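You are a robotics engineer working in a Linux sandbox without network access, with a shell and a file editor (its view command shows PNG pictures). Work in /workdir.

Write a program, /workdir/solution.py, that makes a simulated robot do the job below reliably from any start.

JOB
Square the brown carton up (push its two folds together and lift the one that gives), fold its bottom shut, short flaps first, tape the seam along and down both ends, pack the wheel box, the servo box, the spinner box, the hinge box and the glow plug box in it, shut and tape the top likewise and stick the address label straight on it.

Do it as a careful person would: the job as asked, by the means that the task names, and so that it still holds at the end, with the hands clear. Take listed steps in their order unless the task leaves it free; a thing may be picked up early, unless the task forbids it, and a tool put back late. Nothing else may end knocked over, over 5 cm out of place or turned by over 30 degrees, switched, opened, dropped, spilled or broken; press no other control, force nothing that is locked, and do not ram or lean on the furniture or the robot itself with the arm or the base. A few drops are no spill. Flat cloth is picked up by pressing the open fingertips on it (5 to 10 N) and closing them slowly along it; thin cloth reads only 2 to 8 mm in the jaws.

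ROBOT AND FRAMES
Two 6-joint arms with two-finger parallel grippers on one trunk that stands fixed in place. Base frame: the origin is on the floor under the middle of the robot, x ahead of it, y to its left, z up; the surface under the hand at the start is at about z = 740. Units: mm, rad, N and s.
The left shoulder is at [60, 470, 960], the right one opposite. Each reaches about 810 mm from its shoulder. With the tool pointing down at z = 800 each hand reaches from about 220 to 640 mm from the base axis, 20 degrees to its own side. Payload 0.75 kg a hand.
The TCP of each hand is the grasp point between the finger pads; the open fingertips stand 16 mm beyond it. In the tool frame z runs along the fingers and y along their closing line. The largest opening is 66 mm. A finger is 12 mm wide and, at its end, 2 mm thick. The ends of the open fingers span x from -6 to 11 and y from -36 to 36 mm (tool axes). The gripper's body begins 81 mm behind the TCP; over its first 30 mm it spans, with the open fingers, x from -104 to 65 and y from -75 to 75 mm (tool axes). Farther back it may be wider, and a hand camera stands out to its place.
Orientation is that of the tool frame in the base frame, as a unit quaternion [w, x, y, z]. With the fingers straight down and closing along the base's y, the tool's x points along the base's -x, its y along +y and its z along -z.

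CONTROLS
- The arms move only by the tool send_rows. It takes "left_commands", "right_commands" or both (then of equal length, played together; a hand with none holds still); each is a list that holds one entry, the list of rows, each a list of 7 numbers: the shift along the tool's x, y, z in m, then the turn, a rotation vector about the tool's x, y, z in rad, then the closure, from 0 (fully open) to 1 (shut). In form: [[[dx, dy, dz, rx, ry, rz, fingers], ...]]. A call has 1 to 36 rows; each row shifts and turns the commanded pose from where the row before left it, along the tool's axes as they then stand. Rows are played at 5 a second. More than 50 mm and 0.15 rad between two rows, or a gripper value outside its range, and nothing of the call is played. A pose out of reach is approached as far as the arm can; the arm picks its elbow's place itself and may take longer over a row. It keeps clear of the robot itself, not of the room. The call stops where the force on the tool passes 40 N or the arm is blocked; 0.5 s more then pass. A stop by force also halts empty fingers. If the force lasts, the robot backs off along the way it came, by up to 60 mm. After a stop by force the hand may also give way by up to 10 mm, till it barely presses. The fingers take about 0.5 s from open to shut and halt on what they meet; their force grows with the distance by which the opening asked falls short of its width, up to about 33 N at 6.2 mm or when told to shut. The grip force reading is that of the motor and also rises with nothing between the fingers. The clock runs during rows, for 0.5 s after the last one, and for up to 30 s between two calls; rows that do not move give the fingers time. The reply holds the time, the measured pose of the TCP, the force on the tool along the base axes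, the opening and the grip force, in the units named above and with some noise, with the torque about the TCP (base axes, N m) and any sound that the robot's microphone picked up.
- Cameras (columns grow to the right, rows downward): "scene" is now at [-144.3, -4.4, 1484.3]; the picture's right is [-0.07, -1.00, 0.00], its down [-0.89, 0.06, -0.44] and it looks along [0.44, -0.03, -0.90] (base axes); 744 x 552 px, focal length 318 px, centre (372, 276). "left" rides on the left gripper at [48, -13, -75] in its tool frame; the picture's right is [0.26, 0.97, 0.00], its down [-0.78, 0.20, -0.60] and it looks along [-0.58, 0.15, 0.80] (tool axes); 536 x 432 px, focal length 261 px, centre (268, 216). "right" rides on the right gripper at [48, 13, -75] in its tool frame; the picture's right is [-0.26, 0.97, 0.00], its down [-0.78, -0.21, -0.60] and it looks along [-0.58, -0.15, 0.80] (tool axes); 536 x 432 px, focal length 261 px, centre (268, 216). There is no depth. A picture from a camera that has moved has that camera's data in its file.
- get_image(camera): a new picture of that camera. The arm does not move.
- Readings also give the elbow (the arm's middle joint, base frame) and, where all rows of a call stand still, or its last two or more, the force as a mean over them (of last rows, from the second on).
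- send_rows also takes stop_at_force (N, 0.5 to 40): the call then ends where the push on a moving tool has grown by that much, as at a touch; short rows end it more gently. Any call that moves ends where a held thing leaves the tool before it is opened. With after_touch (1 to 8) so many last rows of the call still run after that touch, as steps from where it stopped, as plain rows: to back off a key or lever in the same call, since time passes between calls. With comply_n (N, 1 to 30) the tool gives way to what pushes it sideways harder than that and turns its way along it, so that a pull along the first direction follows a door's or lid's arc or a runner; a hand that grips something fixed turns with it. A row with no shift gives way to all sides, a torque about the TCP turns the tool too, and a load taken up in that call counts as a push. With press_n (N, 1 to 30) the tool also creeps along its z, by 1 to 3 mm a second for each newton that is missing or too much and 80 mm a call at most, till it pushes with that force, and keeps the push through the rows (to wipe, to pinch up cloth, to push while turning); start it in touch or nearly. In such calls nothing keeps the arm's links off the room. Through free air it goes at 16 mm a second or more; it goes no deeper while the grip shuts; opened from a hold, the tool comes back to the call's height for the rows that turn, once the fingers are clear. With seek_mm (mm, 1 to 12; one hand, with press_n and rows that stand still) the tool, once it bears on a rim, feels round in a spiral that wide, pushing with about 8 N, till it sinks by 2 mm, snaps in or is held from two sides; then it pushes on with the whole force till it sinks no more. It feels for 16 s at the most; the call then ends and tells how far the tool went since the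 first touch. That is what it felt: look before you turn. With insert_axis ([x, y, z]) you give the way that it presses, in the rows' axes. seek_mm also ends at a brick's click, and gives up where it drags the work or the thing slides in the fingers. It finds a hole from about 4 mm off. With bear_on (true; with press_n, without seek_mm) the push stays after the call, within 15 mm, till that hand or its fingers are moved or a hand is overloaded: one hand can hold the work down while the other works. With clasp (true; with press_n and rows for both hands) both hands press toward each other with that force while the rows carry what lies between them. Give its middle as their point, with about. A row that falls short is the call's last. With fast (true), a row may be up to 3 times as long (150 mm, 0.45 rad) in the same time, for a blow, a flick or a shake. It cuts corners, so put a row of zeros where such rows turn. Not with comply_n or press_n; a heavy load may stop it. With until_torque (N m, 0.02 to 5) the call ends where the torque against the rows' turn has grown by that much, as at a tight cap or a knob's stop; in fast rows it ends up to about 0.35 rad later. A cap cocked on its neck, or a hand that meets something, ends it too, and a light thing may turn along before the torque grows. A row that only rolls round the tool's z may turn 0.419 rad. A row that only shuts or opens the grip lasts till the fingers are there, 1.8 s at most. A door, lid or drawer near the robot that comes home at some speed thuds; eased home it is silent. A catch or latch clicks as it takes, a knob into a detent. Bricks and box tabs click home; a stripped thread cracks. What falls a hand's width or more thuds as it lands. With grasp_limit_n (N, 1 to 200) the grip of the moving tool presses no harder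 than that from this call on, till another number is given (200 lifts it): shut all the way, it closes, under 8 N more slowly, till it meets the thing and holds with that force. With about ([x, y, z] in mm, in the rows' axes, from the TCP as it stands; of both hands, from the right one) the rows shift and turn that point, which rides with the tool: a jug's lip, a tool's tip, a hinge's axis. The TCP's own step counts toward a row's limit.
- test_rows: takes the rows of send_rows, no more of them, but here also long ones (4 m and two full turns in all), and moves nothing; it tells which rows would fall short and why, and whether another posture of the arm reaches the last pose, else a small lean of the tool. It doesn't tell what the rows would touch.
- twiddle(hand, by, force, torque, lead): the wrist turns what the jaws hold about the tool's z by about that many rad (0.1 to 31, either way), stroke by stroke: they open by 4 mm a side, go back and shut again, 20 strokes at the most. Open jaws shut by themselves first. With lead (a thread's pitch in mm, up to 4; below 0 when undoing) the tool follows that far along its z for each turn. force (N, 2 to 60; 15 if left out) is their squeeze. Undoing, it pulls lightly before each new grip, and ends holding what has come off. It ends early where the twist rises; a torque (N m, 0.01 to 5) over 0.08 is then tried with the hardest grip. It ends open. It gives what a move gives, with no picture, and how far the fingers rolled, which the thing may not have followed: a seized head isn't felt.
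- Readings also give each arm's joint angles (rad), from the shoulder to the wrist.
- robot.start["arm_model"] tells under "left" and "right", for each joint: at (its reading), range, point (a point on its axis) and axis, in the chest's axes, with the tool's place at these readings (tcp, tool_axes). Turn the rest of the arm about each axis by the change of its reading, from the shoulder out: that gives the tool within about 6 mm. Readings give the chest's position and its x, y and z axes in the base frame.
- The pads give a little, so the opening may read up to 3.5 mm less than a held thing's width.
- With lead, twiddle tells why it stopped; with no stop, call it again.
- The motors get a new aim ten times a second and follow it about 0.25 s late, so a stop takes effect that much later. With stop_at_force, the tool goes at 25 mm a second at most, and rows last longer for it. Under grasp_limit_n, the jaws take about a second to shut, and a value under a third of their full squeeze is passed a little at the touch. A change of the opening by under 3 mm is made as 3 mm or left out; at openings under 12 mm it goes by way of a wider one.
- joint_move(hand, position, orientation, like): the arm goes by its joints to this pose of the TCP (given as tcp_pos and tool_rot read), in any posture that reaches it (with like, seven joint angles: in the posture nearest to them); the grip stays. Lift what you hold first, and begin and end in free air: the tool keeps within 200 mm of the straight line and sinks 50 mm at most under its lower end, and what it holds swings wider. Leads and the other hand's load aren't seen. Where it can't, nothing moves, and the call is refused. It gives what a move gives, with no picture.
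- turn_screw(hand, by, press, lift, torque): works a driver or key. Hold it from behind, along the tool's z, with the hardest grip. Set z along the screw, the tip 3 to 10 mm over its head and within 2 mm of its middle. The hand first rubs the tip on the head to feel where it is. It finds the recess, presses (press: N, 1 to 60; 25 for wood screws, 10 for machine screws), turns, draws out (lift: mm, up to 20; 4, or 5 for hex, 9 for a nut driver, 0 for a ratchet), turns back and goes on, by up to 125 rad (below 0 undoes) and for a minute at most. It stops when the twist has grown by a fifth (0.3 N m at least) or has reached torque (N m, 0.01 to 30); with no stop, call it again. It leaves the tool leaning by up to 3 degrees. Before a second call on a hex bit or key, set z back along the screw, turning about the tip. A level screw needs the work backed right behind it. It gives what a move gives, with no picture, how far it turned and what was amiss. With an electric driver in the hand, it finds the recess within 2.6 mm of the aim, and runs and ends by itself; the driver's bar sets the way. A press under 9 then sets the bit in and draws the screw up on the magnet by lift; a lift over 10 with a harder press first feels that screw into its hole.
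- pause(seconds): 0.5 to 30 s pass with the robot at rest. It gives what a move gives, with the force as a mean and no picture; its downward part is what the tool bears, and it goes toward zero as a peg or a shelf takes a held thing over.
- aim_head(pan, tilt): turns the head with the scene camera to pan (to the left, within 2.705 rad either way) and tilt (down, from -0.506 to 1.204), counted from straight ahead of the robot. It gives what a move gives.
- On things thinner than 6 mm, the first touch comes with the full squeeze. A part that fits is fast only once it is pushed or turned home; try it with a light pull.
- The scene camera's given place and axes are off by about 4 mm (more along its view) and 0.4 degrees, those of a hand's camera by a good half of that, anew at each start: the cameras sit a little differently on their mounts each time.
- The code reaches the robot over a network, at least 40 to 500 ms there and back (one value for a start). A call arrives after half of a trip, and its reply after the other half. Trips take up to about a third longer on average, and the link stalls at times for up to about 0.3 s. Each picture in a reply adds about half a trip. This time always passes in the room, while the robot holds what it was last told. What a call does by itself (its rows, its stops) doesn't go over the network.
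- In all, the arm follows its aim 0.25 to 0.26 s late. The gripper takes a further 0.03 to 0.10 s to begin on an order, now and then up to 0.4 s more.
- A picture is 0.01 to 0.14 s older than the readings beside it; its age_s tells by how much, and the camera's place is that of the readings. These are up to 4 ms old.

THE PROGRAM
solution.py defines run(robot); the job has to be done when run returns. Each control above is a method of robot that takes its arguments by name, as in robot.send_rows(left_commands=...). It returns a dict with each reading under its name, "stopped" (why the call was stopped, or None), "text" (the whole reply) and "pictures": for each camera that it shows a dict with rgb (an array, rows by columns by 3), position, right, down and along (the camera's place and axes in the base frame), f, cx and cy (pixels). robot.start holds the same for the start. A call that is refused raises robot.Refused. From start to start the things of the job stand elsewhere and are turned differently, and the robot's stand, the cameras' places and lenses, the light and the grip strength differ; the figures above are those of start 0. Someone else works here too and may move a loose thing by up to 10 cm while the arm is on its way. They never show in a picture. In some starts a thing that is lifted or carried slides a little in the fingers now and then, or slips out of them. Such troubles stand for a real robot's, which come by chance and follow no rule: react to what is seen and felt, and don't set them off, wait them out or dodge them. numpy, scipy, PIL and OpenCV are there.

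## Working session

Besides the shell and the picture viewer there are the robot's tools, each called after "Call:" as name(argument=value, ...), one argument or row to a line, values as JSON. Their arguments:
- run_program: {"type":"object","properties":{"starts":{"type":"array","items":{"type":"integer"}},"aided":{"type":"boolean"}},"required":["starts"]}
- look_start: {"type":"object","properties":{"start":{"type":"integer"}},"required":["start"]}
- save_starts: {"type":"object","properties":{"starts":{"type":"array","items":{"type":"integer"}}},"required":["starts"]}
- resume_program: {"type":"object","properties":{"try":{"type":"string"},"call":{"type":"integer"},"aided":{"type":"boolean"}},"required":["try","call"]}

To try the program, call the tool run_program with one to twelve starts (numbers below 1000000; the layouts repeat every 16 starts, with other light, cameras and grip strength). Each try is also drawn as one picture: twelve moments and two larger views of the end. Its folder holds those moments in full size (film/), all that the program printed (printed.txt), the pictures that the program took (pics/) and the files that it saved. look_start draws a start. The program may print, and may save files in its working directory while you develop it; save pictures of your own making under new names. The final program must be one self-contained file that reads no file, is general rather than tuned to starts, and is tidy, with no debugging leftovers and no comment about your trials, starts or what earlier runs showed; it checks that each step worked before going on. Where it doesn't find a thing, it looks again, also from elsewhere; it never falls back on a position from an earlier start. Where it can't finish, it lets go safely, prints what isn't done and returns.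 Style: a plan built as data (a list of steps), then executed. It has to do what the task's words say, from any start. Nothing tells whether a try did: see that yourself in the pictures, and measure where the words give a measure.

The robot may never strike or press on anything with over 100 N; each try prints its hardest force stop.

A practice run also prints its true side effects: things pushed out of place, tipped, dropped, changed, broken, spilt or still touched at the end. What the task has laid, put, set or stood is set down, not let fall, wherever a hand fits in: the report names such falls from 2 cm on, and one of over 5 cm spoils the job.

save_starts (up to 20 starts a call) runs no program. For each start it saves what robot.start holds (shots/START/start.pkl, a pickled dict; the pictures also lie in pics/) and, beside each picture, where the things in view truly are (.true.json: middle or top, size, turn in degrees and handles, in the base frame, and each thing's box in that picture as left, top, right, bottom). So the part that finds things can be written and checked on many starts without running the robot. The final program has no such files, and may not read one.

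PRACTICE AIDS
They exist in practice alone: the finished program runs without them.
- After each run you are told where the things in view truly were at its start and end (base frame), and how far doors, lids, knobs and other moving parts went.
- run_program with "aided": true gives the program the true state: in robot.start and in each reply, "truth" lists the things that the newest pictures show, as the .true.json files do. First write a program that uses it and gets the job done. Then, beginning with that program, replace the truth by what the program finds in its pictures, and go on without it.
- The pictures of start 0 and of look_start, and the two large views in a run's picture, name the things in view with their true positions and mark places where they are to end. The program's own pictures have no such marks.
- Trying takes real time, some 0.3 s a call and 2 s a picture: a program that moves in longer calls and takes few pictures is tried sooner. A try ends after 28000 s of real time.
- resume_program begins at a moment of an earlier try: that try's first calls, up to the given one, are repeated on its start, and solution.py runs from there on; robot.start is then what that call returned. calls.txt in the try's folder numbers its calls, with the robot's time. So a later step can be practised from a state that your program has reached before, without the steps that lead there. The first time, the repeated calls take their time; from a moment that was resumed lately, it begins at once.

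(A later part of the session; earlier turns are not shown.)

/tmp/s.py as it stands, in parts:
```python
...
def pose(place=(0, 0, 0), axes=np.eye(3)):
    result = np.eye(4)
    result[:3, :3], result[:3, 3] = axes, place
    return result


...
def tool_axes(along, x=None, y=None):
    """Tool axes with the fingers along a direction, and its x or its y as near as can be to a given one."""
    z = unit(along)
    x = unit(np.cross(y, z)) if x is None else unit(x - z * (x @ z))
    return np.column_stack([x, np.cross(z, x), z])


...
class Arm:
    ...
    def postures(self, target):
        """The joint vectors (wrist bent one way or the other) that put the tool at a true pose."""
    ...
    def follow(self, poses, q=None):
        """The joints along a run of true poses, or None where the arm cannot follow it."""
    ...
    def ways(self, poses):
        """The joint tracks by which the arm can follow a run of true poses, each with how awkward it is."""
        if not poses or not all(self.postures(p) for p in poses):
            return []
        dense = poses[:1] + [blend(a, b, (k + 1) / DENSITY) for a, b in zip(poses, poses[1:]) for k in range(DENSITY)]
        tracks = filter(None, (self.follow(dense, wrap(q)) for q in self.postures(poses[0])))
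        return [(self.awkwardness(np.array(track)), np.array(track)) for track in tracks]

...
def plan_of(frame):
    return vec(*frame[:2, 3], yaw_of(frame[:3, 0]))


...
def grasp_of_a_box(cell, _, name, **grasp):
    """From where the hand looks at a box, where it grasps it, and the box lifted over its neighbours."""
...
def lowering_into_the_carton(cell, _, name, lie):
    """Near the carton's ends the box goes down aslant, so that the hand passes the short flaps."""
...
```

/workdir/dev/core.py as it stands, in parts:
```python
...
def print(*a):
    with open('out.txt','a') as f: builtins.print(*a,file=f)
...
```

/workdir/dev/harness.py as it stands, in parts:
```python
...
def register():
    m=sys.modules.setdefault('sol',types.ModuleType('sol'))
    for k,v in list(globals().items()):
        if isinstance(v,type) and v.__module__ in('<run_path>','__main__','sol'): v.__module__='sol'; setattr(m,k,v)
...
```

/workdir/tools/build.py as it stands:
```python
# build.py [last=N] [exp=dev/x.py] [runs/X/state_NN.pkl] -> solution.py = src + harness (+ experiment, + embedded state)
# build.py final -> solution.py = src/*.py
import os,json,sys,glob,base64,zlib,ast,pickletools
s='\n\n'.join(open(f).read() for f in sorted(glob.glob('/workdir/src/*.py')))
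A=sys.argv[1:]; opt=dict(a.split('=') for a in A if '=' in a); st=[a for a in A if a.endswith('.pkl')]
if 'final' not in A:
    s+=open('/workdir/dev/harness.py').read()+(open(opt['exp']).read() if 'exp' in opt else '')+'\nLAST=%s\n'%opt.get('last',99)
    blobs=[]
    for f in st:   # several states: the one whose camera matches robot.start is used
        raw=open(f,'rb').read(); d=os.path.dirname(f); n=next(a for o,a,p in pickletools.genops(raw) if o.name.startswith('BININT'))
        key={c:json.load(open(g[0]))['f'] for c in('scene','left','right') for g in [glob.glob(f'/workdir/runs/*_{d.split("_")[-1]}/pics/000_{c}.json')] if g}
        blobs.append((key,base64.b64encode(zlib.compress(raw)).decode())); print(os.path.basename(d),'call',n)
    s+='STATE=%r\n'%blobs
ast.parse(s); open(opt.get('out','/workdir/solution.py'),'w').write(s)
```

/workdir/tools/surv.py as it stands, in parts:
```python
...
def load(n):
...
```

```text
truly, at the end (base frame, mm): brown carton middle [428.0, -29.0, 792.0], turned -36.0 degrees; address label middle [364.0, -117.0, 845.0], turned 54.0 degrees; brown carton back top flap middle [364.0, -125.0, 843.0], turned to 90.2 degrees (shut 90.0, open 0.0); brown carton right top flap middle [443.0, -137.0, 839.0], turned to 90.5 degrees (shut 90.0, open 0.0); brown carton back wall middle [341.0, -156.0, 792.0], turned to 92.0 degrees (shut 90.0, open 0.0); brown carton right wall middle [475.0, -159.0, 792.0], turned to 88.0 degrees (shut 90.0, open 0.0); brown carton front top flap middle [406.0, -60.0, 843.0], turned to 90.3 degrees (shut 90.0, open 0.0); brown carton left top flap middle [326.0, -48.0, 839.0], turned to 90.6 degrees (shut 90.0, open 0.0)
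truly, parts that move: brown carton front bottom flap turns from 90 (shut) to 0 (open) degrees: 0 at the start, 0 to 90.5 on the way, 90 at the end; brown carton left bottom flap turns from 90 (shut) to 0 (open) degrees: 0 at the start, 0 to 156.4 on the way, 89.9 at the end; brown carton left wall turns from 90 (shut) to 0 (open) degrees: 2 at the start, 2 to 135 on the way, 88 at the end; brown carton back bottom flap turns from 90 (shut) to 0 (open) degrees: 0 at the start, -6.2 to 90.5 on the way, 90 at the end; brown carton back wall turns from 90 (shut) to 0 (open) degrees: 178 at the start, 45 to 178 on the way, 92 at the end; brown carton left top flap turns from 90 (shut) to 0 (open) degrees: 0 at the start, -0.1 to 149.3 on the way, 90.6 at the end; brown carton front top flap turns from 90 (shut) to 0 (open) degrees: 0 at the start, -37.6 to 90.3 on the way, 90.3 at the end; brown carton back top flap turns from 90 (shut) to 0 (open) degrees: 0 at the start, -44.3 to 90.4 on the way, 90.2 at the end

start 151: the program ran to its end; ended at 748 s after 330 calls; force stops 0; side effects: none; picture: runs/117_start151/film.png
truly, at the start (base frame, mm): brown carton middle [420.0, 40.0, 742.0], turned -90.0 degrees; wheel box middle [530.0, 240.0, 753.0], turned 9.0 degrees; brown carton inside top [375.0, 40.0, 818.0], turned -90.0 degrees; servo box middle [312.0, 287.0, 755.0], turned -175.0 degrees; spinner box middle [565.0, 348.0, 760.0], turned -172.0 degrees; hinge box middle [464.0, 398.0, 750.0], turned -10.0 degrees; glow plug box middle [349.0, 394.0, 751.0], turned -131.0 degrees; address label middle [555.0, -325.0, 815.0], turned -90.0 degrees; brown carton back bottom flap middle [331.0, -110.0, 751.0], turned to 0.0 degrees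 (shut 90.0, open 0.0); brown carton front bottom flap middle [331.0, 40.0, 742.0], turned to 0.0 degrees (shut 90.0, open 0.0); brown carton back wall middle [420.0, -110.0, 751.0], turned to 178.0 degrees (shut 90.0, open 0.0); brown carton left bottom flap middle [335.0, 75.0, 748.0], turned to 0.0 degrees (shut 90.0, open 0.0); brown carton left wall middle [420.0, 75.0, 748.0], turned to 2.0 degrees (shut 90.0, open 0.0); brown carton back top flap middle [509.0, -110.0, 751.0], turned to 0.0 degrees (shut 90.0, open 0.0); carton leaflet middle [627.0, -15.0, 885.0], turned -90.0 degrees; brown carton front top flap middle [509.0, 40.0, 742.0], turned to 0.0 degrees (shut 90.0, open 0.0)
truly, at the end (base frame, mm): brown carton middle [427.0, -20.0, 792.0], turned -33.0 degrees; address label middle [372.0, -114.0, 845.0], turned 57.0 degrees; blue tape gun middle [456.0, -470.0, 769.0], turned 4.0 degrees; brown carton back top flap middle [370.0, -120.0, 843.0], turned to 90.1 degrees (shut 90.0, open 0.0); brown carton back wall middle [349.0, -153.0, 792.0], turned to 92.5 degrees (shut 90.0, open 0.0); brown carton right top flap middle [449.0, -128.0, 839.0], turned to 90.0 degrees (shut 90.0, open 0.0); label feeder middle [582.0, -325.0, 777.0], turned -90.0 degrees; brown carton right wall middle [482.0, -147.0, 792.0], turned to 87.5 degrees (shut 90.0, open 0.0); brown carton front top flap middle [406.0, -52.0, 843.0], turned to 90.3 degrees (shut 90.0, open 0.0); brown carton left top flap middle [327.0, -45.0, 839.0], turned to 90.5 degrees (shut 90.0, open 0.0)
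truly, parts that move: brown carton back bottom flap turns from 90 (shut) to 0 (open) degrees: 0 at the start, -3.2 to 90.4 on the way, 90 at the end; brown carton front bottom flap turns from 90 (shut) to 0 (open) degrees: 0 at the start, -1.4 to 90.5 on the way, 90.1 at the end; brown carton back wall turns from 90 (shut) to 0 (open) degrees: 178 at the start, 45 to 178 on the way, 92.5 at the end; brown carton left bottom flap turns from 90 (shut) to 0 (open) degrees: 0 at the start, 0 to 155.4 on the way, 89.9 at the end; brown carton left wall turns from 90 (shut) to 0 (open) degrees: 2 at the start, 2 to 135 on the way, 87.5 at the end; brown carton back top flap turns from 90 (shut) to 0 (open) degrees: 0 at the start, -44.6 to 90.4 on the way, 90.1 at the end; brown carton front top flap turns from 90 (shut) to 0 (open) degrees: 0 at the start, -38.8 to 90.3 on the way, 90.3 at the end; brown carton left top flap turns from 90 (shut) to 0 (open) degrees: 0 at the start, -0.6 to 149.4 on the way, 90.5 at the end

start 152: the program ran to its end; ended at 880 s after 357 calls; force stops 0; side effects: none; picture: runs/117_start152/film.png
truly, at the start (base frame, mm): brown carton middle [355.0, 26.0, 742.0], turned -74.0 degrees; wheel box middle [488.0, 238.0, 753.0], turned -33.0 degrees; brown carton inside top [312.0, 13.0, 818.0], turned -74.0 degrees; servo box middle [343.0, 237.0, 755.0], turned 139.0 degrees; spinner box middle [595.0, 265.0, 760.0], turned 92.0 degrees; hinge box middle [504.0, 377.0, 750.0], turned 44.0 degrees; glow plug box middle [312.0, 368.0, 751.0], turned 53.0 degrees; address label middle [477.0, -309.0, 815.0], turned -92.0 degrees; brown carton back wall middle [397.0, -118.0, 751.0], turned to 178.0 degrees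 (shut 90.0, open 0.0); brown carton back bottom flap middle [311.0, -143.0, 751.0], turned to 0.0 degrees (shut 90.0, open 0.0); brown carton left wall middle [345.0, 60.0, 748.0], turned to 2.0 degrees (shut 90.0, open 0.0); brown carton front bottom flap middle [269.0, 1.0, 742.0], turned to 0.0 degrees (shut 90.0, open 0.0); brown carton left bottom flap middle [263.0, 36.0, 748.0], turned to 0.0 degrees (shut 90.0, open 0.0); brown carton back top flap middle [482.0, -93.0, 751.0], turned to 0.0 degrees (shut 90.0, open 0.0); brown carton front top flap middle [440.0, 51.0, 742.0], turned to 0.0 degrees (shut 90.0, open 0.0); brown carton left top flap middle [426.0, 83.0, 748.0], turned to 0.0 degrees (shut 90.0, open 0.0)
truly, at the end (base frame, mm): brown carton middle [428.0, -31.0, 792.0], turned -39.0 degrees; address label middle [362.0, -119.0, 845.0], turned 52.0 degrees; label feeder middle [503.0, -310.0, 777.0], turned -92.0 degrees; blue tape gun middle [513.0, -497.0, 769.0], turned 6.0 degrees; brown carton back top flap middle [360.0, -125.0, 843.0], turned to 90.2 degrees (shut 90.0, open 0.0); brown carton right top flap middle [438.0, -140.0, 837.0], turned to 92.9 degrees (shut 90.0, open 0.0); brown carton back wall middle [336.0, -154.0, 792.0], turned to 92.4 degrees (shut 90.0, open 0.0); brown carton right wall middle [469.0, -163.0, 792.0], turned to 87.6 degrees (shut 90.0, open 0.0); brown carton front top flap middle [404.0, -61.0, 843.0], turned to 90.3 degrees (shut 90.0, open 0.0)
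truly, parts that move: brown carton back wall turns from 90 (shut) to 0 (open) degrees: 178 at the start, 47.3 to 178 on the way, 92.4 at the end; brown carton back bottom flap turns from 90 (shut) to 0 (open) degrees: 0 at the start, -9 to 90.4 on the way, 90 at the end; brown carton left wall turns from 90 (shut) to 0 (open) degrees: 2 at the start, 2 to 132.7 on the way, 87.6 at the end; brown carton front bottom flap turns from 90 (shut) to 0 (open) degrees: 0 at the start, -1.4 to 90.4 on the way, 90 at the end; brown carton left bottom flap turns from 90 (shut) to 0 (open) degrees: 0 at the start, 0 to 153.4 on the way, 89.9 at the end; brown carton back top flap turns from 90 (shut) to 0 (open) degrees: 0 at the start, -44.4 to 90.4 on the way, 90.2 at the end; brown carton front top flap turns from 90 (shut) to 0 (open) degrees: 0 at the start, -44.5 to 90.4 on the way, 90.3 at the end; brown carton left top flap turns from 90 (shut) to 0 (open) degrees: 0 at the start, -0.3 to 149.3 on the way, 90.6 at the end

start 153: the program ran to its end; ended at 754 s after 340 calls; force stops 0; side effects: none; picture: runs/117_start153/film.png
truly, at the start (base frame, mm): wheel box middle [358.0, 232.0, 753.0], turned -45.0 degrees; brown carton inside top [331.0, 45.0, 818.0], turned -91.0 degrees; servo box middle [308.0, 387.0, 755.0], turned 1.0 degrees; spinner box middle [460.0, 314.0, 760.0], turned 55.0 degrees; hinge box middle [395.0, 455.0, 750.0], turned 179.0 degrees; glow plug box middle [613.0, 401.0, 751.0], turned 18.0 degrees; address label middle [553.0, -310.0, 815.0], turned -89.0 degrees; brown carton back bottom flap middle [284.0, -104.0, 751.0], turned to 0.0 degrees (shut 90.0, open 0.0); brown carton front bottom flap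 middle [287.0, 46.0, 742.0], turned to 0.0 degrees (shut 90.0, open 0.0); brown carton back wall middle [373.0, -106.0, 751.0], turned to 178.0 degrees (shut 90.0, open 0.0); brown carton left bottom flap middle [292.0, 81.0, 748.0], turned to 0.0 degrees (shut 90.0, open 0.0); brown carton left wall middle [377.0, 79.0, 748.0], turned to 2.0 degrees (shut 90.0, open 0.0); brown carton back top flap middle [461.0, -108.0, 751.0], turned to 0.0 degrees (shut 90.0, open 0.0); brown carton front top flap middle [465.0, 42.0, 742.0], turned to 0.0 degrees (shut 90.0, open 0.0); brown carton left top flap middle [461.0, 77.0, 748.0], turned to 0.0 degrees (shut 90.0, open 0.0); carton leaflet middle [627.0, -15.0, 885.0], turned -90.0 degrees
truly, at the end (base frame, mm): brown carton middle [434.0, -33.0, 792.0], turned -39.0 degrees; address label middle [367.0, -119.0, 845.0], turned 51.0 degrees; blue tape gun middle [470.0, -507.0, 769.0], turned 14.0 degrees; brown carton back top flap middle [364.0, -125.0, 843.0], turned to 90.3 degrees (shut 90.0, open 0.0); brown carton right top flap middle [444.0, -140.0, 836.0], turned to 94.4 degrees (shut 90.0, open 0.0); brown carton back wall middle [340.0, -154.0, 792.0], turned to 91.2 degrees (shut 90.0, open 0.0); label feeder middle [579.0, -310.0, 777.0], turned -89.0 degrees; brown carton right wall middle [475.0, -164.0, 792.0], turned to 88.8 degrees (shut 90.0, open 0.0); brown carton front top flap middle [410.0, -62.0, 843.0], turned to 90.4 degrees (shut 90.0, open 0.0); brown carton left top flap middle [330.0, -47.0, 839.0], turned to 90.9 degrees (shut 90.0, open 0.0)
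truly, parts that move: brown carton back bottom flap turns from 90 (shut) to 0 (open) degrees: 0 at the start, -2.2 to 90.4 on the way, 90.1 at the end; brown carton front bottom flap turns from 90 (shut) to 0 (open) degrees: 0 at the start, -0.4 to 90.4 on the way, 90.1 at the end; brown carton back wall turns from 90 (shut) to 0 (open) degrees: 178 at the start, 46.7 to 178 on the way, 91.2 at the end; brown carton left bottom flap turns from 90 (shut) to 0 (open) degrees: 0 at the start, 0 to 153.7 on the way, 89.9 at the end; brown carton left wall turns from 90 (shut) to 0 (open) degrees: 2 at the start, 2 to 133.3 on the way, 88.8 at the end; brown carton back top flap turns from 90 (shut) to 0 (open) degrees: 0 at the start, -44.9 to 90.5 on the way, 90.3 at the end; brown carton front top flap turns from 90 (shut) to 0 (open) degrees: 0 at the start, -43.3 to 90.4 on the way, 90.4 at the end; brown carton left top flap turns from 90 (shut) to 0 (open) degrees: 0 at the start, -0.4 to 144.9 on the way, 90.9 at the end

start 154: the program ran to its end; ended at 857 s after 357 calls; force stops 0; side effects: none; picture: runs/117_start154/film.png
truly, at the start (base frame, mm): brown carton middle [516.0, -38.0, 742.0], turned -87.0 degrees; wheel box middle [396.0, 140.0, 753.0], turned 118.0 degrees; brown carton inside top [472.0, -41.0, 818.0], turned -87.0 degrees; servo box middle [444.0, 253.0, 755.0], turned -134.0 degrees; spinner box middle [536.0, 239.0, 760.0], turned 52.0 degrees; hinge box middle [637.0, 283.0, 750.0], turned 144.0 degrees; glow plug box middle [529.0, 126.0, 751.0], turned 36.0 degrees; address label middle [607.0, -408.0, 815.0], turned -101.0 degrees; brown carton back bottom flap middle [436.0, -193.0, 751.0],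 turned to 0.0 degrees (shut 90.0, open 0.0); brown carton front bottom flap middle [427.0, -44.0, 742.0], turned to 0.0 degrees (shut 90.0, open 0.0); brown carton back wall middle [525.0, -188.0, 751.0], turned to 178.0 degrees (shut 90.0, open 0.0); brown carton left bottom flap middle [429.0, -8.0, 748.0], turned to 0.0 degrees (shut 90.0, open 0.0); brown carton left wall middle [514.0, -3.0, 748.0], turned to 2.0 degrees (shut 90.0, open 0.0); brown carton back top flap middle [614.0, -183.0, 751.0], turned to 0.0 degrees (shut 90.0, open 0.0); brown carton front top flap middle [605.0, -33.0, 742.0], turned to 0.0 degrees (shut 90.0, open 0.0); brown carton left top flap middle [599.0, 2.0, 748.0], turned to 0.0 degrees (shut 90.0, open 0.0)
truly, at the end (base frame, mm): brown carton middle [385.0, -139.0, 866.0], turned -35.0 degrees; wheel box middle [386.0, 350.0, 753.0], turned 143.0 degrees; brown carton inside top [429.0, -76.0, 911.0], turned -35.0 degrees; servo box middle [453.0, 419.0, 755.0], turned -113.0 degrees; spinner box middle [542.0, 262.0, 760.0], turned 56.0 degrees; hinge box middle [637.0, 283.0, 750.0], turned 144.0 degrees; glow plug box middle [499.0, 325.0, 751.0], turned 56.0 degrees; address label middle [607.0, -408.0, 815.0], turned -101.0 degrees; brown carton front bottom flap middle [407.0, -108.0, 917.0], turned to 90.2 degrees (shut 90.0, open 0.0); brown carton left bottom flap middle [370.0, -37.0, 911.0], turned to 92.6 degrees (shut 90.0, open 0.0); brown carton front top flap middle [385.0, -139.0, 778.0], turned to 1.0 degrees (shut 90.0, open 0.0); brown carton back bottom flap middle [456.0, -48.0, 917.0], turned to 90.4 degrees (shut 90.0, open 0.0); label feeder middle [633.0, -413.0, 777.0], turned -101.0 degrees
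truly, parts that move: brown carton back bottom flap turns from 90 (shut) to 0 (open) degrees: 0 at the start, -2.1 to 90.4 on the way, 90.4 at the end; brown carton front bottom flap turns from 90 (shut) to 0 (open) degrees: 0 at the start, -0.3 to 90.4 on the way, 90.2 at the end; brown carton back wall turns from 90 (shut) to 0 (open) degrees: 178 at the start, 45 to 178 on the way, 92.4 at the end; brown carton left bottom flap turns from 90 (shut) to 0 (open) degrees: 0 at the start, 0 to 154.9 on the way, 92.6 at the end; brown carton left wall turns from 90 (shut) to 0 (open) degrees: 2 at the start, 2 to 135 on the way, 87.6 at the end; brown carton back top flap turns from 90 (shut) to 0 (open) degrees: 0 at the start, -0.1 to 1.8 on the way, 1 at the end; brown carton front top flap turns from 90 (shut) to 0 (open) degrees: 0 at the start, -1.6 to 1.8 on the way, 1 at the end; brown carton left top flap turns from 90 (shut) to 0 (open) degrees: 0 at the start, 0 to 0 on the way, 0 at the end

start 159: the program ran to its end; ended at 497 s after 204 calls; force stops 0; side effects: none; picture: runs/117_start159/film.png
truly, at the start (base frame, mm): brown carton middle [470.0, 90.0, 742.0], turned -90.0 degrees; wheel box middle [593.0, 424.0, 753.0], turned 84.0 degrees; servo box middle [423.0, 299.0, 755.0], turned -132.0 degrees; spinner box middle [333.0, 334.0, 760.0], turned -58.0 degrees; hinge box middle [342.0, 470.0, 750.0], turned 83.0 degrees; glow plug box middle [435.0, 464.0, 751.0], turned 82.0 degrees; address label middle [605.0, -275.0, 815.0], turned -90.0 degrees; brown carton back bottom flap middle [381.0, -60.0, 751.0], turned to 0.0 degrees (shut 90.0, open 0.0); brown carton front bottom flap middle [381.0, 90.0,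 742.0], turned to 0.0 degrees (shut 90.0, open 0.0); brown carton left bottom flap middle [385.0, 125.0, 748.0], turned to 0.0 degrees (shut 90.0, open 0.0); brown carton back wall middle [470.0, -60.0, 751.0], turned to 178.0 degrees (shut 90.0, open 0.0); brown carton left wall middle [470.0, 125.0, 748.0], turned to 2.0 degrees (shut 90.0, open 0.0); brown carton back top flap middle [559.0, -60.0, 751.0], turned to 0.0 degrees (shut 90.0, open 0.0); brown carton front top flap middle [559.0, 90.0, 742.0], turned to 0.0 degrees (shut 90.0, open 0.0); brown carton left top flap middle [555.0, 125.0, 748.0], turned to 0.0 degrees (shut 90.0, open 0.0); carton leaflet middle [677.0, 35.0, 885.0], turned -90.0 degrees
truly, at the end (base frame, mm): brown carton middle [453.0, 2.0, 792.0], turned -115.0 degrees; wheel box middle [592.0, 423.0, 753.0], turned 85.0 degrees; brown carton inside top [383.0, 34.0, 748.0], turned -115.0 degrees; servo box middle [515.0, 300.0, 755.0], turned -128.0 degrees; spinner box middle [333.0, 334.0, 760.0], turned -58.0 degrees; hinge box middle [342.0, 470.0, 750.0], turned 83.0 degrees; glow plug box middle [435.0, 464.0, 751.0], turned 82.0 degrees; address label middle [605.0, -275.0, 815.0], turned -90.0 degrees; brown carton left top flap middle [429.0, 134.0, 877.0], turned to 0.0 degrees (shut 90.0, open 0.0); blue tape gun middle [502.0, -425.0, 769.0], turned 5.0 degrees; brown carton back top flap middle [287.0, 74.0, 870.0], turned to -45.7 degrees (shut 90.0, open 0.0); brown carton right top flap middle [335.0, -69.0, 877.0], turned to -0.0 degrees (shut 90.0, open 0.0); brown carton left wall middle [429.0, 134.0, 792.0], turned to 88.2 degrees (shut 90.0, open 0.0)
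truly, parts that move: brown carton back bottom flap turns from 90 (shut) to 0 (open) degrees: 0 at the start, -6 to 90.4 on the way, 90.3 at the end; brown carton front bottom flap turns from 90 (shut) to 0 (open) degrees: 0 at the start, -1.4 to 90.4 on the way, 90.3 at the end; brown carton left bottom flap turns from 90 (shut) to 0 (open) degrees: 0 at the start, 0 to 153.6 on the way, 90 at the end; brown carton back wall turns from 90 (shut) to 0 (open) degrees: 178 at the start, 46.2 to 178 on the way, 91.8 at the end; brown carton left wall turns from 90 (shut) to 0 (open) degrees: 2 at the start, 2 to 133.8 on the way, 88.2 at the end; brown carton back top flap turns from 90 (shut) to 0 (open) degrees: 0 at the start, -45.7 to 9.7 on the way, -45.7 at the end; brown carton front top flap turns from 90 (shut) to 0 (open) degrees: 0 at the start, -43.7 to 2 on the way, -43.7 at the end; brown carton left top flap turns from 90 (shut) to 0 (open) degrees: 0 at the start, 0 to 0 on the way, 0 at the end
```

```bash
cd /workdir; W=150 V='   tape\| tape \[\| gun (\| held\| on ' tools/over 117; cat tools/brief
```

```text
## 117_start144
 [4 stand it bottom] TROUBLE the carton is not to be seen
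 [4 stand it bottom] TROUBLE the carton is not to be seen
 [4 stand it bottom] CHECK FAILED stand it bottom up
 [4 stand it bottom] TROUBLE the carton is not to be seen
 [4 stand it bottom] TROUBLE the carton is not to be seen
 [4 stand it bottom] TROUBLE the carton is not to be seen
 [4 stand it bottom] TROUBLE the carton is not to be seen
 [4 stand it bottom]GAVE UP stand it bottom up the carton is not to be seen
## 117_start145
 [13 pack the wheel] TROUBLE the wheel box keeps turning up elsewhere
 [13 pack the wheel] CHECK FAILED pack the wheel box
 [27 take the hands]END 347 768s
## 117_start146
 [13 pack the wheel] TROUBLE joint_move was refused: it found no way there; nothing moved
 [13 pack the wheel] TROUBLE joint_move was refused: it found no way there; nothing moved
 [13 pack the wheel] CHECK FAILED pack the wheel box
 [13 pack the wheel] TROUBLE joint_move was refused: it found no way there; nothing moved
 [13 pack the wheel] TROUBLE joint_move was refused: it found no way there; nothing moved
 [13 pack the wheel] CHECK FAILED pack the wheel box
 [13 pack the wheel] TROUBLE joint_move was refused: it found no way there; nothing moved
 [13 pack the wheel] TROUBLE joint_move was refused: it found no way there; nothing moved
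 [13 pack the wheel] CHECK FAILED pack the wheel box
 [13 pack the wheel] TROUBLE joint_move was refused: it found no way there; nothing moved
 [13 pack the wheel] TROUBLE joint_move was refused: it found no way there; nothing moved
 [13 pack the wheel] CHECK FAILED pack the wheel box
 [13 pack the wheel]GAVE UP pack the wheel box joint_move was refused: it found no way there; nothing moved
## 117_start147
 [27 take the hands]END 336 808s
## 117_start148
 [7 take the tape] CHECK FAILED take the tape gun for the bottom
 [27 take the hands]END 386 858s
## 117_start149
 [27 take the hands]END 347 872s
## 117_start150
 [27 take the hands]END 385 832s
## 117_start151
 [27 take the hands]END 324 732s
## 117_start152
 [27 take the hands]END 351 863s
## 117_start153
 [27 take the hands]END 334 739s
## 117_start154
 [10 make sure of] CHECK FAILED make sure of the bottom tape's hidden end
 [10 make sure of] CHECK FAILED make sure of the bottom tape's hidden end
 [10 make sure of] CHECK FAILED make sure of the bottom tape's hidden end
 [10 make sure of] CHECK FAILED make sure of the bottom tape's hidden end
 [10 make sure of]GAVE UP make sure of the bottom tape's hidden end it has not worked
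## 117_start159
 [13 pack the wheel] TROUBLE joint_move was refused: it found no way there; nothing moved
 [13 pack the wheel] TROUBLE joint_move was refused: it found no way there; nothing moved
 [13 pack the wheel] CHECK FAILED pack the wheel box
 [13 pack the wheel] TROUBLE joint_move was refused: it found no way there; nothing moved
 [13 pack the wheel] TROUBLE joint_move was refused: it found no way there; nothing moved
 [13 pack the wheel] CHECK FAILED pack the wheel box
 [13 pack the wheel] TROUBLE joint_move was refused: it found no way there; nothing moved
 [13 pack the wheel] TROUBLE joint_move was refused: it found no way there; nothing moved
 [13 pack the wheel] CHECK FAILED pack the wheel box
 [13 pack the wheel] TROUBLE joint_move was refused: it found no way there; nothing moved
 [13 pack the wheel] TROUBLE joint_move was refused: it found no way there; nothing moved
 [13 pack the wheel] CHECK FAILED pack the wheel box
 [13 pack the wheel]GAVE UP pack the wheel box joint_move was refused: it found no way there; nothing moved
#!/bin/bash
# brief RUN START [from-step [to-step]] : log without moves (M=1 keeps them, L=1 keeps looks)
f=/workdir/runs/$(printf %03d $((10#$1)))_start$2/out.txt; a=${3:-0}; b=${4:-99}
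awk -v a=$a -v b=$b -v M=$M -v L=$L 'BEGIN{s=a} /^== /{s=$2} s>=a&&s<=b{ if(/^    m /&&M=="")next; if(/^    look/&&L=="")next; if(/^   way/&&M=="")next; print}' $f | sed 's/  */ /g; s/\[ /[/g; s/ \]/]/g; s/'"'"'//g; s/\. / /g; s/\.\]/]/g' | cut -c1-${W:-210}
```

```bash
cd /workdir; M=1 W=170 tools/brief 117 146 12 13 | head -50; M=1 W=170 tools/brief 117 159 12 13 | head -40; tail -30 runs/117_start159/calls.txt | cut -c1-330 | head -14
```

```text
== 12 spread its long flaps (call 157, 346s, cpu 26)
 way push_outward l {lean: 28} cost 2.3 slack 0.43 q5 0.60 q3 1.63 {}
 way push_outward r {lean: 28} cost 1.8 slack 0.27 q5 0.72 q3 1.12 {}
 m 158 354s l[312 52 972] e[-0 1.3 0.5] 0.3 F[-4 5 0] w0.0 g26 r[404 -12 972] e[-1.3 -1.1 -1.1] 0.3 F[-5 -6 0] w0.0 g24
 m 160 360s l[272 71 980] e[-1.4 0.2 -0.5] 0.4 F[1 -1 -4] w0.0 g26 r[445 -31 980] e[0.8 0.5 -3.3] 0.5 F[0 0 -5] w0.0 g24
 carton upright [360 21] az 66 corner 94 [-46 0 -49 -0] sup 1.00
== 13 pack the wheel box (call 161, 360s, cpu 27)
 m 162 363s r[574 -97 1193] e[0.1 0.5 -2.6] 0.4 F[8 3 -1] w0.0 g24
 m 164 368s r[330 -420 1080] e[2.7 -1 3.4] 0.7 F[6 1 2] w0.0 g24
 way grasp_of_a_box l {quarter: 0, name: wheel box} cost 1.4 slack 0.35 q5 0.76 q3 1.78 {}
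 m 165 374s l[430 270 844] e[0.1 -0 0.8] 0.5 F[0 0 3] w66.1 g0
 m 167 376s l[424 257 801] e[-0.8 0.7 0.4] 0.2 F[2 -1 3] w66.1 g0
 m 169 378s l[421 246 763] e[-2.1 1.5 -2.1] 0.7 F[-5 3 3] w66.1 g0
 m 170 379s l[421 246 763] e[-1.9 0.3 -1.7] 0.5 F[-3 2 3] w47.9 g33
 m 171 381s l[403 256 883] e[0.7 -0 -2.9] 0.4 F[7 -2 -3] w47.9 g33
 carton upright [359 21] az 66 corner 94 [-46 1 -50 1] sup 0.97
 way lowering_into_the_carton l {name: wheel box, lie: array([92., 50., 26])} cost 4.1 slack 0.24 q5 1.54 q3 0.79 {}
 m 173 384s l[547 110 1091] e[-0.3 -2.6 -2.9] 0.7 F[-5 4 1] w47.9 g33
 TROUBLE joint_move was refused: it found no way there; nothing moved
 m 174 388s l[403 256 883] e[0.1 -0.4 -0.7] 0.4 F[0 0 2] w47.9 g33
 TROUBLE joint_move was refused: it found no way there; nothing moved
 CHECK FAILED pack the wheel box
 carton upright [359 21] az 66 corner 94 [-46 1 -49 1] sup 0.97
 way lowering_into_the_carton l {name: wheel box, lie: array([92., 50., 26])} cost 4.1 slack 0.24 q5 1.54 q3 0.79 {}
 m 176 391s l[547 110 1091] e[-2.7 -0.2 -1] 0.6 F[-6 4 0] w47.9 g33
 TROUBLE joint_move was refused: it found no way there; nothing moved
 m 177 394s l[403 256 883] e[-0.2 0.7 -1.2] 0.3 F[-1 -1 2] w47.9 g33
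 TROUBLE joint_move was refused: it found no way there; nothing moved
 CHECK FAILED pack the wheel box
 carton upright [359 21] az 66 corner 94 [-46 0 -50 1] sup 0.98
 way lowering_into_the_carton l {name: wheel box, lie: array([92., 50., 26])} cost 4.1 slack 0.24 q5 1.54 q3 0.79 {}
 m 179 398s l[547 110 1091] e[-0.9 -0.2 -4.4] 0.7 F[-6 4 0] w47.9 g33
 TROUBLE joint_move was refused: it found no way there; nothing moved
 m 180 401s l[403 256 883] e[-0.2 0.3 -1.9] 0.3 F[1 0 2] w47.9 g33
 TROUBLE joint_move was refused: it found no way there; nothing moved
 CHECK FAILED pack the wheel box
 carton upright [359 21] az 66 corner 94 [-46 1 -49 1] sup 0.97
 way lowering_into_the_carton l {name: wheel box, lie: array([92., 50., 26])} cost 4.1 slack 0.24 q5 1.54 q3 0.79 {}
 m 182 405s l[547 110 1091] e[-1.7 0.7 -3.2] 0.5 F[-6 4 0] w47.9 g32
 TROUBLE joint_move was refused: it found no way there; nothing moved
 m 183 408s l[403 256 883] e[1.1 -1.7 -0.2] 0.3 F[0 0 1] w47.9 g33
 TROUBLE joint_move was refused: it found no way there; nothing moved
 CHECK FAILED pack the wheel box
GAVE UP pack the wheel box joint_move was refused: it found no way there; nothing moved
 m 184 408s l[403 256 883] e[0.6 -0.9 -0.6] 0.3 F[0 -1 2] w47.9 g33
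 m 185 410s l[421 246 763] e[-1.7 -1.5 2.8] 0.5 F[-1 0 8] w47.9 g33
 m 186 412s l[421 246 763] e[-3.4 -1 -1] 0.5 F[0 0 2] w65.8 g0
 m 187 413s l[429 269 844] e[0.4 -0.3 -0.3] 0.1 F[0 -1 -4] w65.8 g0
 m 188 416s l[581 260 1013] e[-0.9 -1.2 -0.2] 0.6 F[4 -1 -3] w65.8 g0
 m 190 420s l[330 420 1080] e[3.9 1.4 2.4] 1.1 F[2 -1 -2] w65.8 g0
== 12 spread its long flaps (call 161, 400s, cpu 26)
 way push_outward l {lean: 28} cost 2.3 slack 0.44 q5 0.68 q3 1.60 {}
 way push_outward r {lean: 28} cost 3.0 slack 0.30 q5 0.81 q3 0.94 {}
 m 162 405s r[614 -144 951] e[-0.3 0.9 -1.7] 0.4 F[-6 -4 2] w0.0 g23
 m 164 414s l[337 69 972] e[0 0.7 -1.4] 0.3 F[-4 4 -1] w0.0 g23 r[427 2 972] e[0.3 1.6 -1.9] 0.2 F[-5 -7 -1] w0.0 g23
 m 166 420s l[297 89 980] e[-0 0.1 0.1] 0.3 F[-1 1 -4] w0.0 g24 r[467 -18 980] e[-0.4 -1.5 -3.7] 0.3 F[1 0 -5] w0.0 g23
 carton upright [381 35] az 65 corner 94 [-46 -1 -45 -1] sup 0.99
== 13 pack the wheel box (call 167, 420s, cpu 27)
 m 168 425s r[330 -420 1080] e[0.8 0.2 3] 0.8 F[5 2 3] w0.0 g23
 way grasp_of_a_box l {quarter: 0, name: wheel box} cost 1.9 slack 0.26 q5 1.15 q3 1.07 {}
 m 169 432s l[592 446 844] e[-0.7 -0.2 -2.3] 0.5 F[-10 -1 1] w66.1 g0
 m 171 434s l[592 427 801] e[-0.5 -0.5 -1.5] 0.4 F[2 0 2] w66.1 g0
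 m 172 435s l[592 427 801] e[-1.3 -1 -2.6] 0.4 F[11 0 -2] w66.1 g0
 m 173 436s l[592 427 801] e[-0.4 -0 -0.9] 0.1 F[-2 -2 -3] w66.1 g0
 m 175 439s l[591 416 763] e[-1.8 0.1 -1.8] 0.4 F[0 1 2] w66.1 g0
 m 176 440s l[591 416 763] e[-1.8 -0.3 -2.1] 0.6 F[-6 0 4] w47.9 g32
 m 177 442s l[571 417 883] e[0.5 -0.7 -1.8] 0.1 F[11 0 -1] w47.9 g31
 carton upright [381 35] az 65 corner 94 [-46 -0 -43 0] sup 1.00
 way lowering_into_the_carton l {name: wheel box, lie: array([92., 50., 26])} cost 4.7 slack 0.22 q5 1.54 q3 0.76 {}
 m 179 448s l[638 104 1140] e[0.1 0.3 -6] 0.5 F[0 0 -4] w47.9 g32
 TROUBLE joint_move was refused: it found no way there; nothing moved
 m 180 452s l[571 417 883] e[-0.7 0.5 -2.5] 0.2 F[-9 -1 -1] w47.9 g32
 TROUBLE joint_move was refused: it found no way there; nothing moved
 CHECK FAILED pack the wheel box
 carton upright [381 35] az 65 corner 94 [-46 -1 -43 0] sup 0.99
 way lowering_into_the_carton l {name: wheel box, lie: array([92., 50., 26])} cost 4.7 slack 0.22 q5 1.54 q3 0.76 {}
 m 182 457s l[638 104 1140] e[-0.8 -0.4 -6.2] 0.7 F[1 0 -3] w47.9 g32
 TROUBLE joint_move was refused: it found no way there; nothing moved
 m 183 462s l[571 417 883] e[0.9 -0.4 -0.9] 0.6 F[-7 0 -1] w47.9 g32
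 TROUBLE joint_move was refused: it found no way there; nothing moved
 CHECK FAILED pack the wheel box
 carton upright [381 35] az 65 corner 94 [-46 -0 -43 0] sup 0.99
 way lowering_into_the_carton l {name: wheel box, lie: array([92., 50., 26])} cost 4.7 slack 0.22 q5 1.54 q3 0.76 {}
 m 185 467s l[638 104 1140] e[0 0.6 -5.6] 0.7 F[1 2 -2] w47.9 g32
 TROUBLE joint_move was refused: it found no way there; nothing moved
 m 186 471s l[571 417 883] e[-0.8 0.4 -1] 0.4 F[-10 0 0] w47.9 g32
 TROUBLE joint_move was refused: it found no way there; nothing moved
 CHECK FAILED pack the wheel box
 carton upright [381 35] az 65 corner 94 [-46 -1 -43 0] sup 1.00
 way lowering_into_the_carton l {name: wheel box, lie: array([92., 50., 26])} cost 4.7 slack 0.22 q5 1.54 q3 0.76 {}
167 420.8 s get_image
168 425.1 s send_rows
169 431.6 s send_rows
170 431.9 s get_image
171 433.5 s send_rows
172 434.7 s send_rows
173 435.9 s send_rows
174 436.3 s get_image
175 438.6 s send_rows
176 440.4 s send_rows
177 442.4 s send_rows
178 442.7 s get_image
179 447.6 s send_rows
180 451.9 s send_rows
```

```bash
cd /workdir; cat tools/st.py; python3 tools/build.py out=/tmp/s.py; cat > /tmp/a.py <<'EOF'
import sys,pickle,os
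os.chdir('/tmp')
G={'__name__':'sol'}; exec(open('/tmp/s.py').read(),G); globals().update({k:v for k,v in G.items() if k!='__name__'}); G['log']=print
register(); np.set_printoptions(precision=2)
for run in ['117_start146','117_start159','117_start147','117_start151']:
    n,num,k,c=pickle.load(open(f'/workdir/runs/{run}/state_13.pkl','rb'))
    a=c.left; name='wheel box'; c.right.aim=c.right.joints=c.right.follow([pose((330,-420,1080),tool_axes(-Z,x=-X))],c.right.postures(pose((330,-420,1080),tool_axes(-Z,x=-X)))[0])[0]
    print(run, plan_of(c.boxes[name][0]), 'now', a.aim)
    for quarter in (0,2):
        r=grasp_of_a_box.make(c,a,name,quarter=quarter)
        for w,t in a.ways(r): print('  grasp',quarter,round(w,1),t[-1])
    r=lowering_into_the_carton.make(c,a,name,c.boxes[name][1])
    for w,t in a.ways(r): print('  lower',round(w,1),t[0],t[-1])
EOF
python3 /tmp/a.py; grep -c "joint_move" runs/117_start*/calls.txt
```

```text
# helper: from st import *; c=state('064_start15','05')  -> cell with dry Body (no robot)
import sys,os
_a=sys.argv; sys.argv=['dry']; exec(open('/workdir/tools/dry.py').read().split("if __name__=='__main__'")[0]); sys.argv=_a
def state(run,nn):
    G['register'](); n,number,k,c=pickle.load(open(f'/workdir/runs/{run}/state_{nn}.pkl','rb'))
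    class Rb: Refused=KeyError; n=0; t=0; k=0
    c.robot=Rb(); return c
117_start146 [423.42 253.79   1.18] now [ 0.91  0.1   1.79 -2.62 -0.9  -1.3 ]
  grasp 0 2.2 [ 0.4   0.47  1.8   0.46  0.91 -1.78]
  grasp 0 1.4 [ 0.4   0.47  1.8  -2.68 -0.88  1.36]
  grasp 2 2.8 [ 0.63  0.5   1.74 -0.27  1.01  2.05]
  grasp 2 5.2 [ 0.63  0.5   1.74  2.88 -0.98 -1.09]
  lower 3.1 [ 0.95  0.58  1.02  0.08  1.54 -2.57] [ 0.92  0.98  0.97  0.01  1.58 -2.54]
117_start159 [589.29 428.36   1.42] now [ 0.83  0.12  1.76 -2.62 -0.97 -1.49]
  grasp 0 2.6 [-0.03  0.82  1.13  0.36  1.25 -1.89]
  grasp 0 1.9 [-0.03  0.82  1.13 -2.78 -1.25  1.25]
  grasp 2 3.1 [ 0.16  0.8   1.18 -0.27  1.19  1.68]
  grasp 2 4.9 [ 0.16  0.8   1.18  2.87 -1.19 -1.47]
  lower 3.8 [ 0.9   0.6   1.    0.05  1.54 -2.72] [ 0.88  1.    0.93 -0.05  1.59 -2.68]
117_start147 [613.95 364.12   1.35] now [0.87 0.14 1.75 0.41 0.97 1.66]
  grasp 0 4.1 [ 0.12  0.96  0.88  0.24  1.36 -1.82]
  grasp 0 5.8 [ 0.12  0.96  0.88 -2.9  -1.34  1.32]
  grasp 2 2.8 [ 0.3   0.94  0.91 -0.36  1.33  1.65]
  grasp 2 4.8 [ 0.3   0.94  0.91  2.78 -1.31 -1.49]
  lower 3.0 [ 0.93  0.59  1.03 -0.06  1.53 -2.68] [ 0.91  0.99  0.97 -0.13  1.57 -2.65]
117_start151 [525.4  235.43   0.19] now [0.94 0.12 1.77 0.37 0.94 1.78]
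  grasp 0 3.7 [ 0.44  0.92  0.94  0.08  1.52 -2.56]
  grasp 2 1.0 [ 0.56  0.64  1.48 -0.36  0.81  0.9 ]
  grasp 2 3.0 [ 0.56  0.64  1.48  2.78 -0.8  -2.24]
  lower 2.6 [ 0.99  0.58  1.04 -0.09  1.52 -2.6 ] [ 0.97  0.98  0.99 -0.16  1.56 -2.57]
runs/117_start144/calls.txt:4
runs/117_start145/calls.txt:12
runs/117_start146/calls.txt:10
runs/117_start147/calls.txt:10
runs/117_start148/calls.txt:14
runs/117_start149/calls.txt:12
runs/117_start150/calls.txt:10
runs/117_start151/calls.txt:10
runs/117_start152/calls.txt:12
runs/117_start153/calls.txt:14
runs/117_start154/calls.txt:12
runs/117_start159/calls.txt:12
```

```bash
cd /workdir; grep -l "was refused" runs/*/out.txt | tr '\n' ' '; echo; M=1 W=170 tools/brief 117 144 3 4 | tail -42 | head -30; M=1 W=170 tools/brief 117 145 13 13 | head -40
```

```text
runs/112_start130/out.txt runs/117_start146/out.txt runs/117_start159/out.txt 
 m 80 128s l[300 -34 754] e[1.3 5.6 -1] 0.6 F[-5 14 8] w0.0 g19 r[306 -413 759] e[5.4 -6.7 -0.3] 1.4 F[6 -10 0] w0.0 g24
 m 81 129s l[300 -39 754] e[2.7 9 -0.7] 0.7 F[-9 25 12] w0.0 g19 r[306 -408 759] e[8.1 -11.5 -1] 2.3 F[5 -18 0] w0.0 g25
 m 82 133s l[300 -33 762] e[0.7 8.1 -8.8] 1.1 F[5 -3 -6] w0.0 g19 r[305 -370 858] e[4.2 -4.6 0.8] 1.3 F[0 -5 -2] w0.0 g25
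 m 83 139s l[300 -39 921] e[12.4 13.9 -9.7] 2.4 F[0 20 -3] w0.0 g20 r[300 -223 900] e[4.9 -7.7 -3] 1.7 F[1 -18 2] w0.0 g25
 m 85 160s l[297 75 812] e[3.2 0.8 3.7] 0.9 F[6 -7 -5] w0.0 g20 r[302 -273 927] e[-0.2 -0.5 -1.2] 0.6 F[0 1 -5] w0.0 g25
 carton lying [303 -47] az 4 corner 110 [-0 -0 0 2] sup 0.83
== 4 stand it bottom up (call 86, 160s, cpu 28)
 way lift_by_the_flap r {tilt: 25, lag: 10, swerve: 20, facing: -1} cost 7.8 slack 0.68 q5 0.34 q3 0.94 {}
 m 88 174s r[150 -39 906] e[-1.4 2.4 1.9] 0.8 F[0 -1 2] w44.1 g0
 m 90 176s r[191 -19 887] e[-1.7 0.2 -0.9] 0.5 F[0 -6 2] w44.1 g0
 m 91 178s r[191 -19 887] e[-0.3 3.8 5.5] 1.7 F[-1 -7 10] w11.0 g32
 m 92 184s r[358 -19 976] e[17.1 -14.4 36] 4.9 F[0 -22 23] w2.7 g32
 m 93 185s r[358 -19 976] e[-0.6 -0.2 -2.2] 0.6 F[2 1 3] w43.7 g0
 m 94 187s r[363 -31 1038] e[-0.3 0.5 -4.9] 0.4 F[-2 0 -5] w43.7 g0
 m 96 194s l[330 420 1080] e[-1.4 -0.5 1.1] 0.9 F[1 -1 -4] w0.0 g19 r[330 -420 1080] e[0.5 0.2 0.9] 0.6 F[6 1 4] w43.7 g0
 m 98 198s r[284 -171 956] e[1.4 -1 -0.3] 0.3 F[-5 -6 -1] w65.7 g0
 TROUBLE the carton is not to be seen
 way carry_by_the_flaps l {facing: 1, lean: 0, tilt: 0, place: array([342.8, -92 , 2.4])} cost 2.6 slack 0.30 q5 1.65 q3 0.52 {}
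 way carry_by_the_flaps r {facing: 1, lean: 0, tilt: 0, place: array([342.8, -92 , 2.4])} cost 0.6 slack 0.56 q5 1.45 q3 1.06 {}
 m 100 204s l[257 -20 1029] e[0.3 1.3 -0.7] 0.2 F[-5 13 -6] w40.0 g0 r[428 -164 1029] e[0.5 0.6 -2.3] 0.1 F[-7 -7 -4] w39.8 g0
 m 102 207s l[330 420 1080] e[-1.1 -2.5 0.2] 0.6 F[4 -1 4] w40.0 g0 r[330 -420 1080] e[0.1 1.2 1.9] 0.5 F[6 1 4] w39.8 g0
 m 105 212s r[284 -171 956] e[-0.3 -0.3 1] 0.4 F[-4 -7 0] w65.7 g0
 TROUBLE the carton is not to be seen
 m 108 217s r[330 -420 1080] e[0.9 1.5 1] 0.6 F[6 2 3] w65.7 g0
 m 110 223s r[300 -220 924] e[-0.6 0.8 1.2] 0.4 F[1 1 4] w65.7 g0
 m 112 225s r[288 -164 960] e[0 0.7 1] 0.5 F[2 2 3] w65.7 g0
 carton bottom up [289 -30] az 147 corner 110 [-3 0 0 0] sup 0.78
 CHECK FAILED stand it bottom up
 way carry_by_the_flaps l {facing: 1, lean: 0, tilt: 0, place: array([342.8, -92 , 2.4])} cost 2.6 slack 0.30 q5 1.46 q3 0.52 {}
 way carry_by_the_flaps r {facing: 1, lean: 0, tilt: 0, place: array([342.8, -92 , 2.4])} cost 2.7 slack 0.51 q5 1.45 q3 0.92 {}
== 13 pack the wheel box (call 159, 370s, cpu 26)
 m 160 375s r[330 -420 1080] e[2.1 0.1 1.9] 0.8 F[6 1 2] w0.0 g21
 way grasp_of_a_box l {quarter: 2, name: wheel box} cost 5.8 slack 0.17 q5 0.90 q3 1.91 {}
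 m 161 377s l[428 44 1024] e[0.1 3.7 -1] 0.6 F[1 -1 1] w66.1 g0
 m 163 382s l[338 285 844] e[1.2 -2.3 1.6] 0.8 F[-1 0 2] w66.1 g0
 way grasp_of_a_box l {quarter: 0, name: wheel box} cost 9.3 slack 0.61 q5 0.11 q3 2.44 {}
 m 165 388s l[310 318 844] e[1.2 -0.2 0.1] 0.3 F[6 -3 -2] w66.1 g0
 way grasp_of_a_box l {quarter: 2, name: wheel box} cost 5.6 slack 0.16 q5 0.90 q3 1.92 {}
 m 167 394s l[334 283 844] e[2.1 -0.5 0.4] 0.4 F[-5 4 1] w66.1 g0
 TROUBLE the wheel box keeps turning up elsewhere
 m 169 397s l[356 42 962] e[0.7 1.4 -0.5] 0.1 F[-6 9 -2] w66.1 g0
 CHECK FAILED pack the wheel box
 way grasp_of_a_box l {quarter: 2, name: wheel box} cost 4.4 slack 0.17 q5 0.90 q3 1.91 {}
 m 172 401s l[338 285 844] e[3.1 -1.4 0.7] 0.3 F[6 -4 -2] w66.1 g0
 way grasp_of_a_box l {quarter: 2, name: wheel box} cost 7.8 slack 0.07 q5 0.89 q3 1.94 {spinner box: 9}
 m 174 402s l[344 310 844] e[2.6 -2.2 0] 0.4 F[7 -3 -2] w66.1 g0
 way grasp_of_a_box l {quarter: 2, name: wheel box} cost 3.6 slack 0.17 q5 0.90 q3 1.91 {}
 m 177 404s l[338 285 844] e[2.9 -0.1 0.7] 0.4 F[-5 4 0] w66.1 g0
 m 179 405s l[323 286 801] e[1.2 -1 0.2] 0.2 F[1 0 3] w66.1 g0
 m 180 406s l[323 286 801] e[-0.4 -0.3 -1.2] 0.4 F[3 -2 -4] w66.1 g0
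 m 181 407s l[323 286 801] e[0.8 -0.3 -0.4] 0.1 F[-1 -1 -4] w66.1 g0
 m 183 410s l[312 288 763] e[-0.2 1.1 -0.2] 0.1 F[2 0 2] w66.1 g0
 m 184 411s l[312 288 763] e[-0.5 1.1 -0.7] 0.1 F[-1 1 7] w47.9 g30
 m 185 413s l[296 300 883] e[-0.1 1 -2.2] 0.4 F[0 0 -5] w47.9 g30
 carton upright [361 19] az 64 corner 94 [-47 -0 -48 1] sup 0.97
 way lowering_into_the_carton l {name: wheel box, lie: array([92., 50., 26])} cost 2.1 slack 0.22 q5 1.53 q3 0.75 {}
 m 187 416s l[355 42 962] e[-1 0.1 -0.2] 0.4 F[-6 8 -3] w47.9 g30
 m 189 419s l[360 83 776] e[-0.5 0.4 -0.1] 0.4 F[0 -2 7] w47.9 g30
 m 190 421s l[360 83 776] e[-0.6 1.1 -2.4] 0.5 F[1 -1 3] w56.9 g1
 m 191 424s l[355 42 962] e[-0.3 0.5 -2.9] 0.6 F[8 -10 3] w56.9 g0
```

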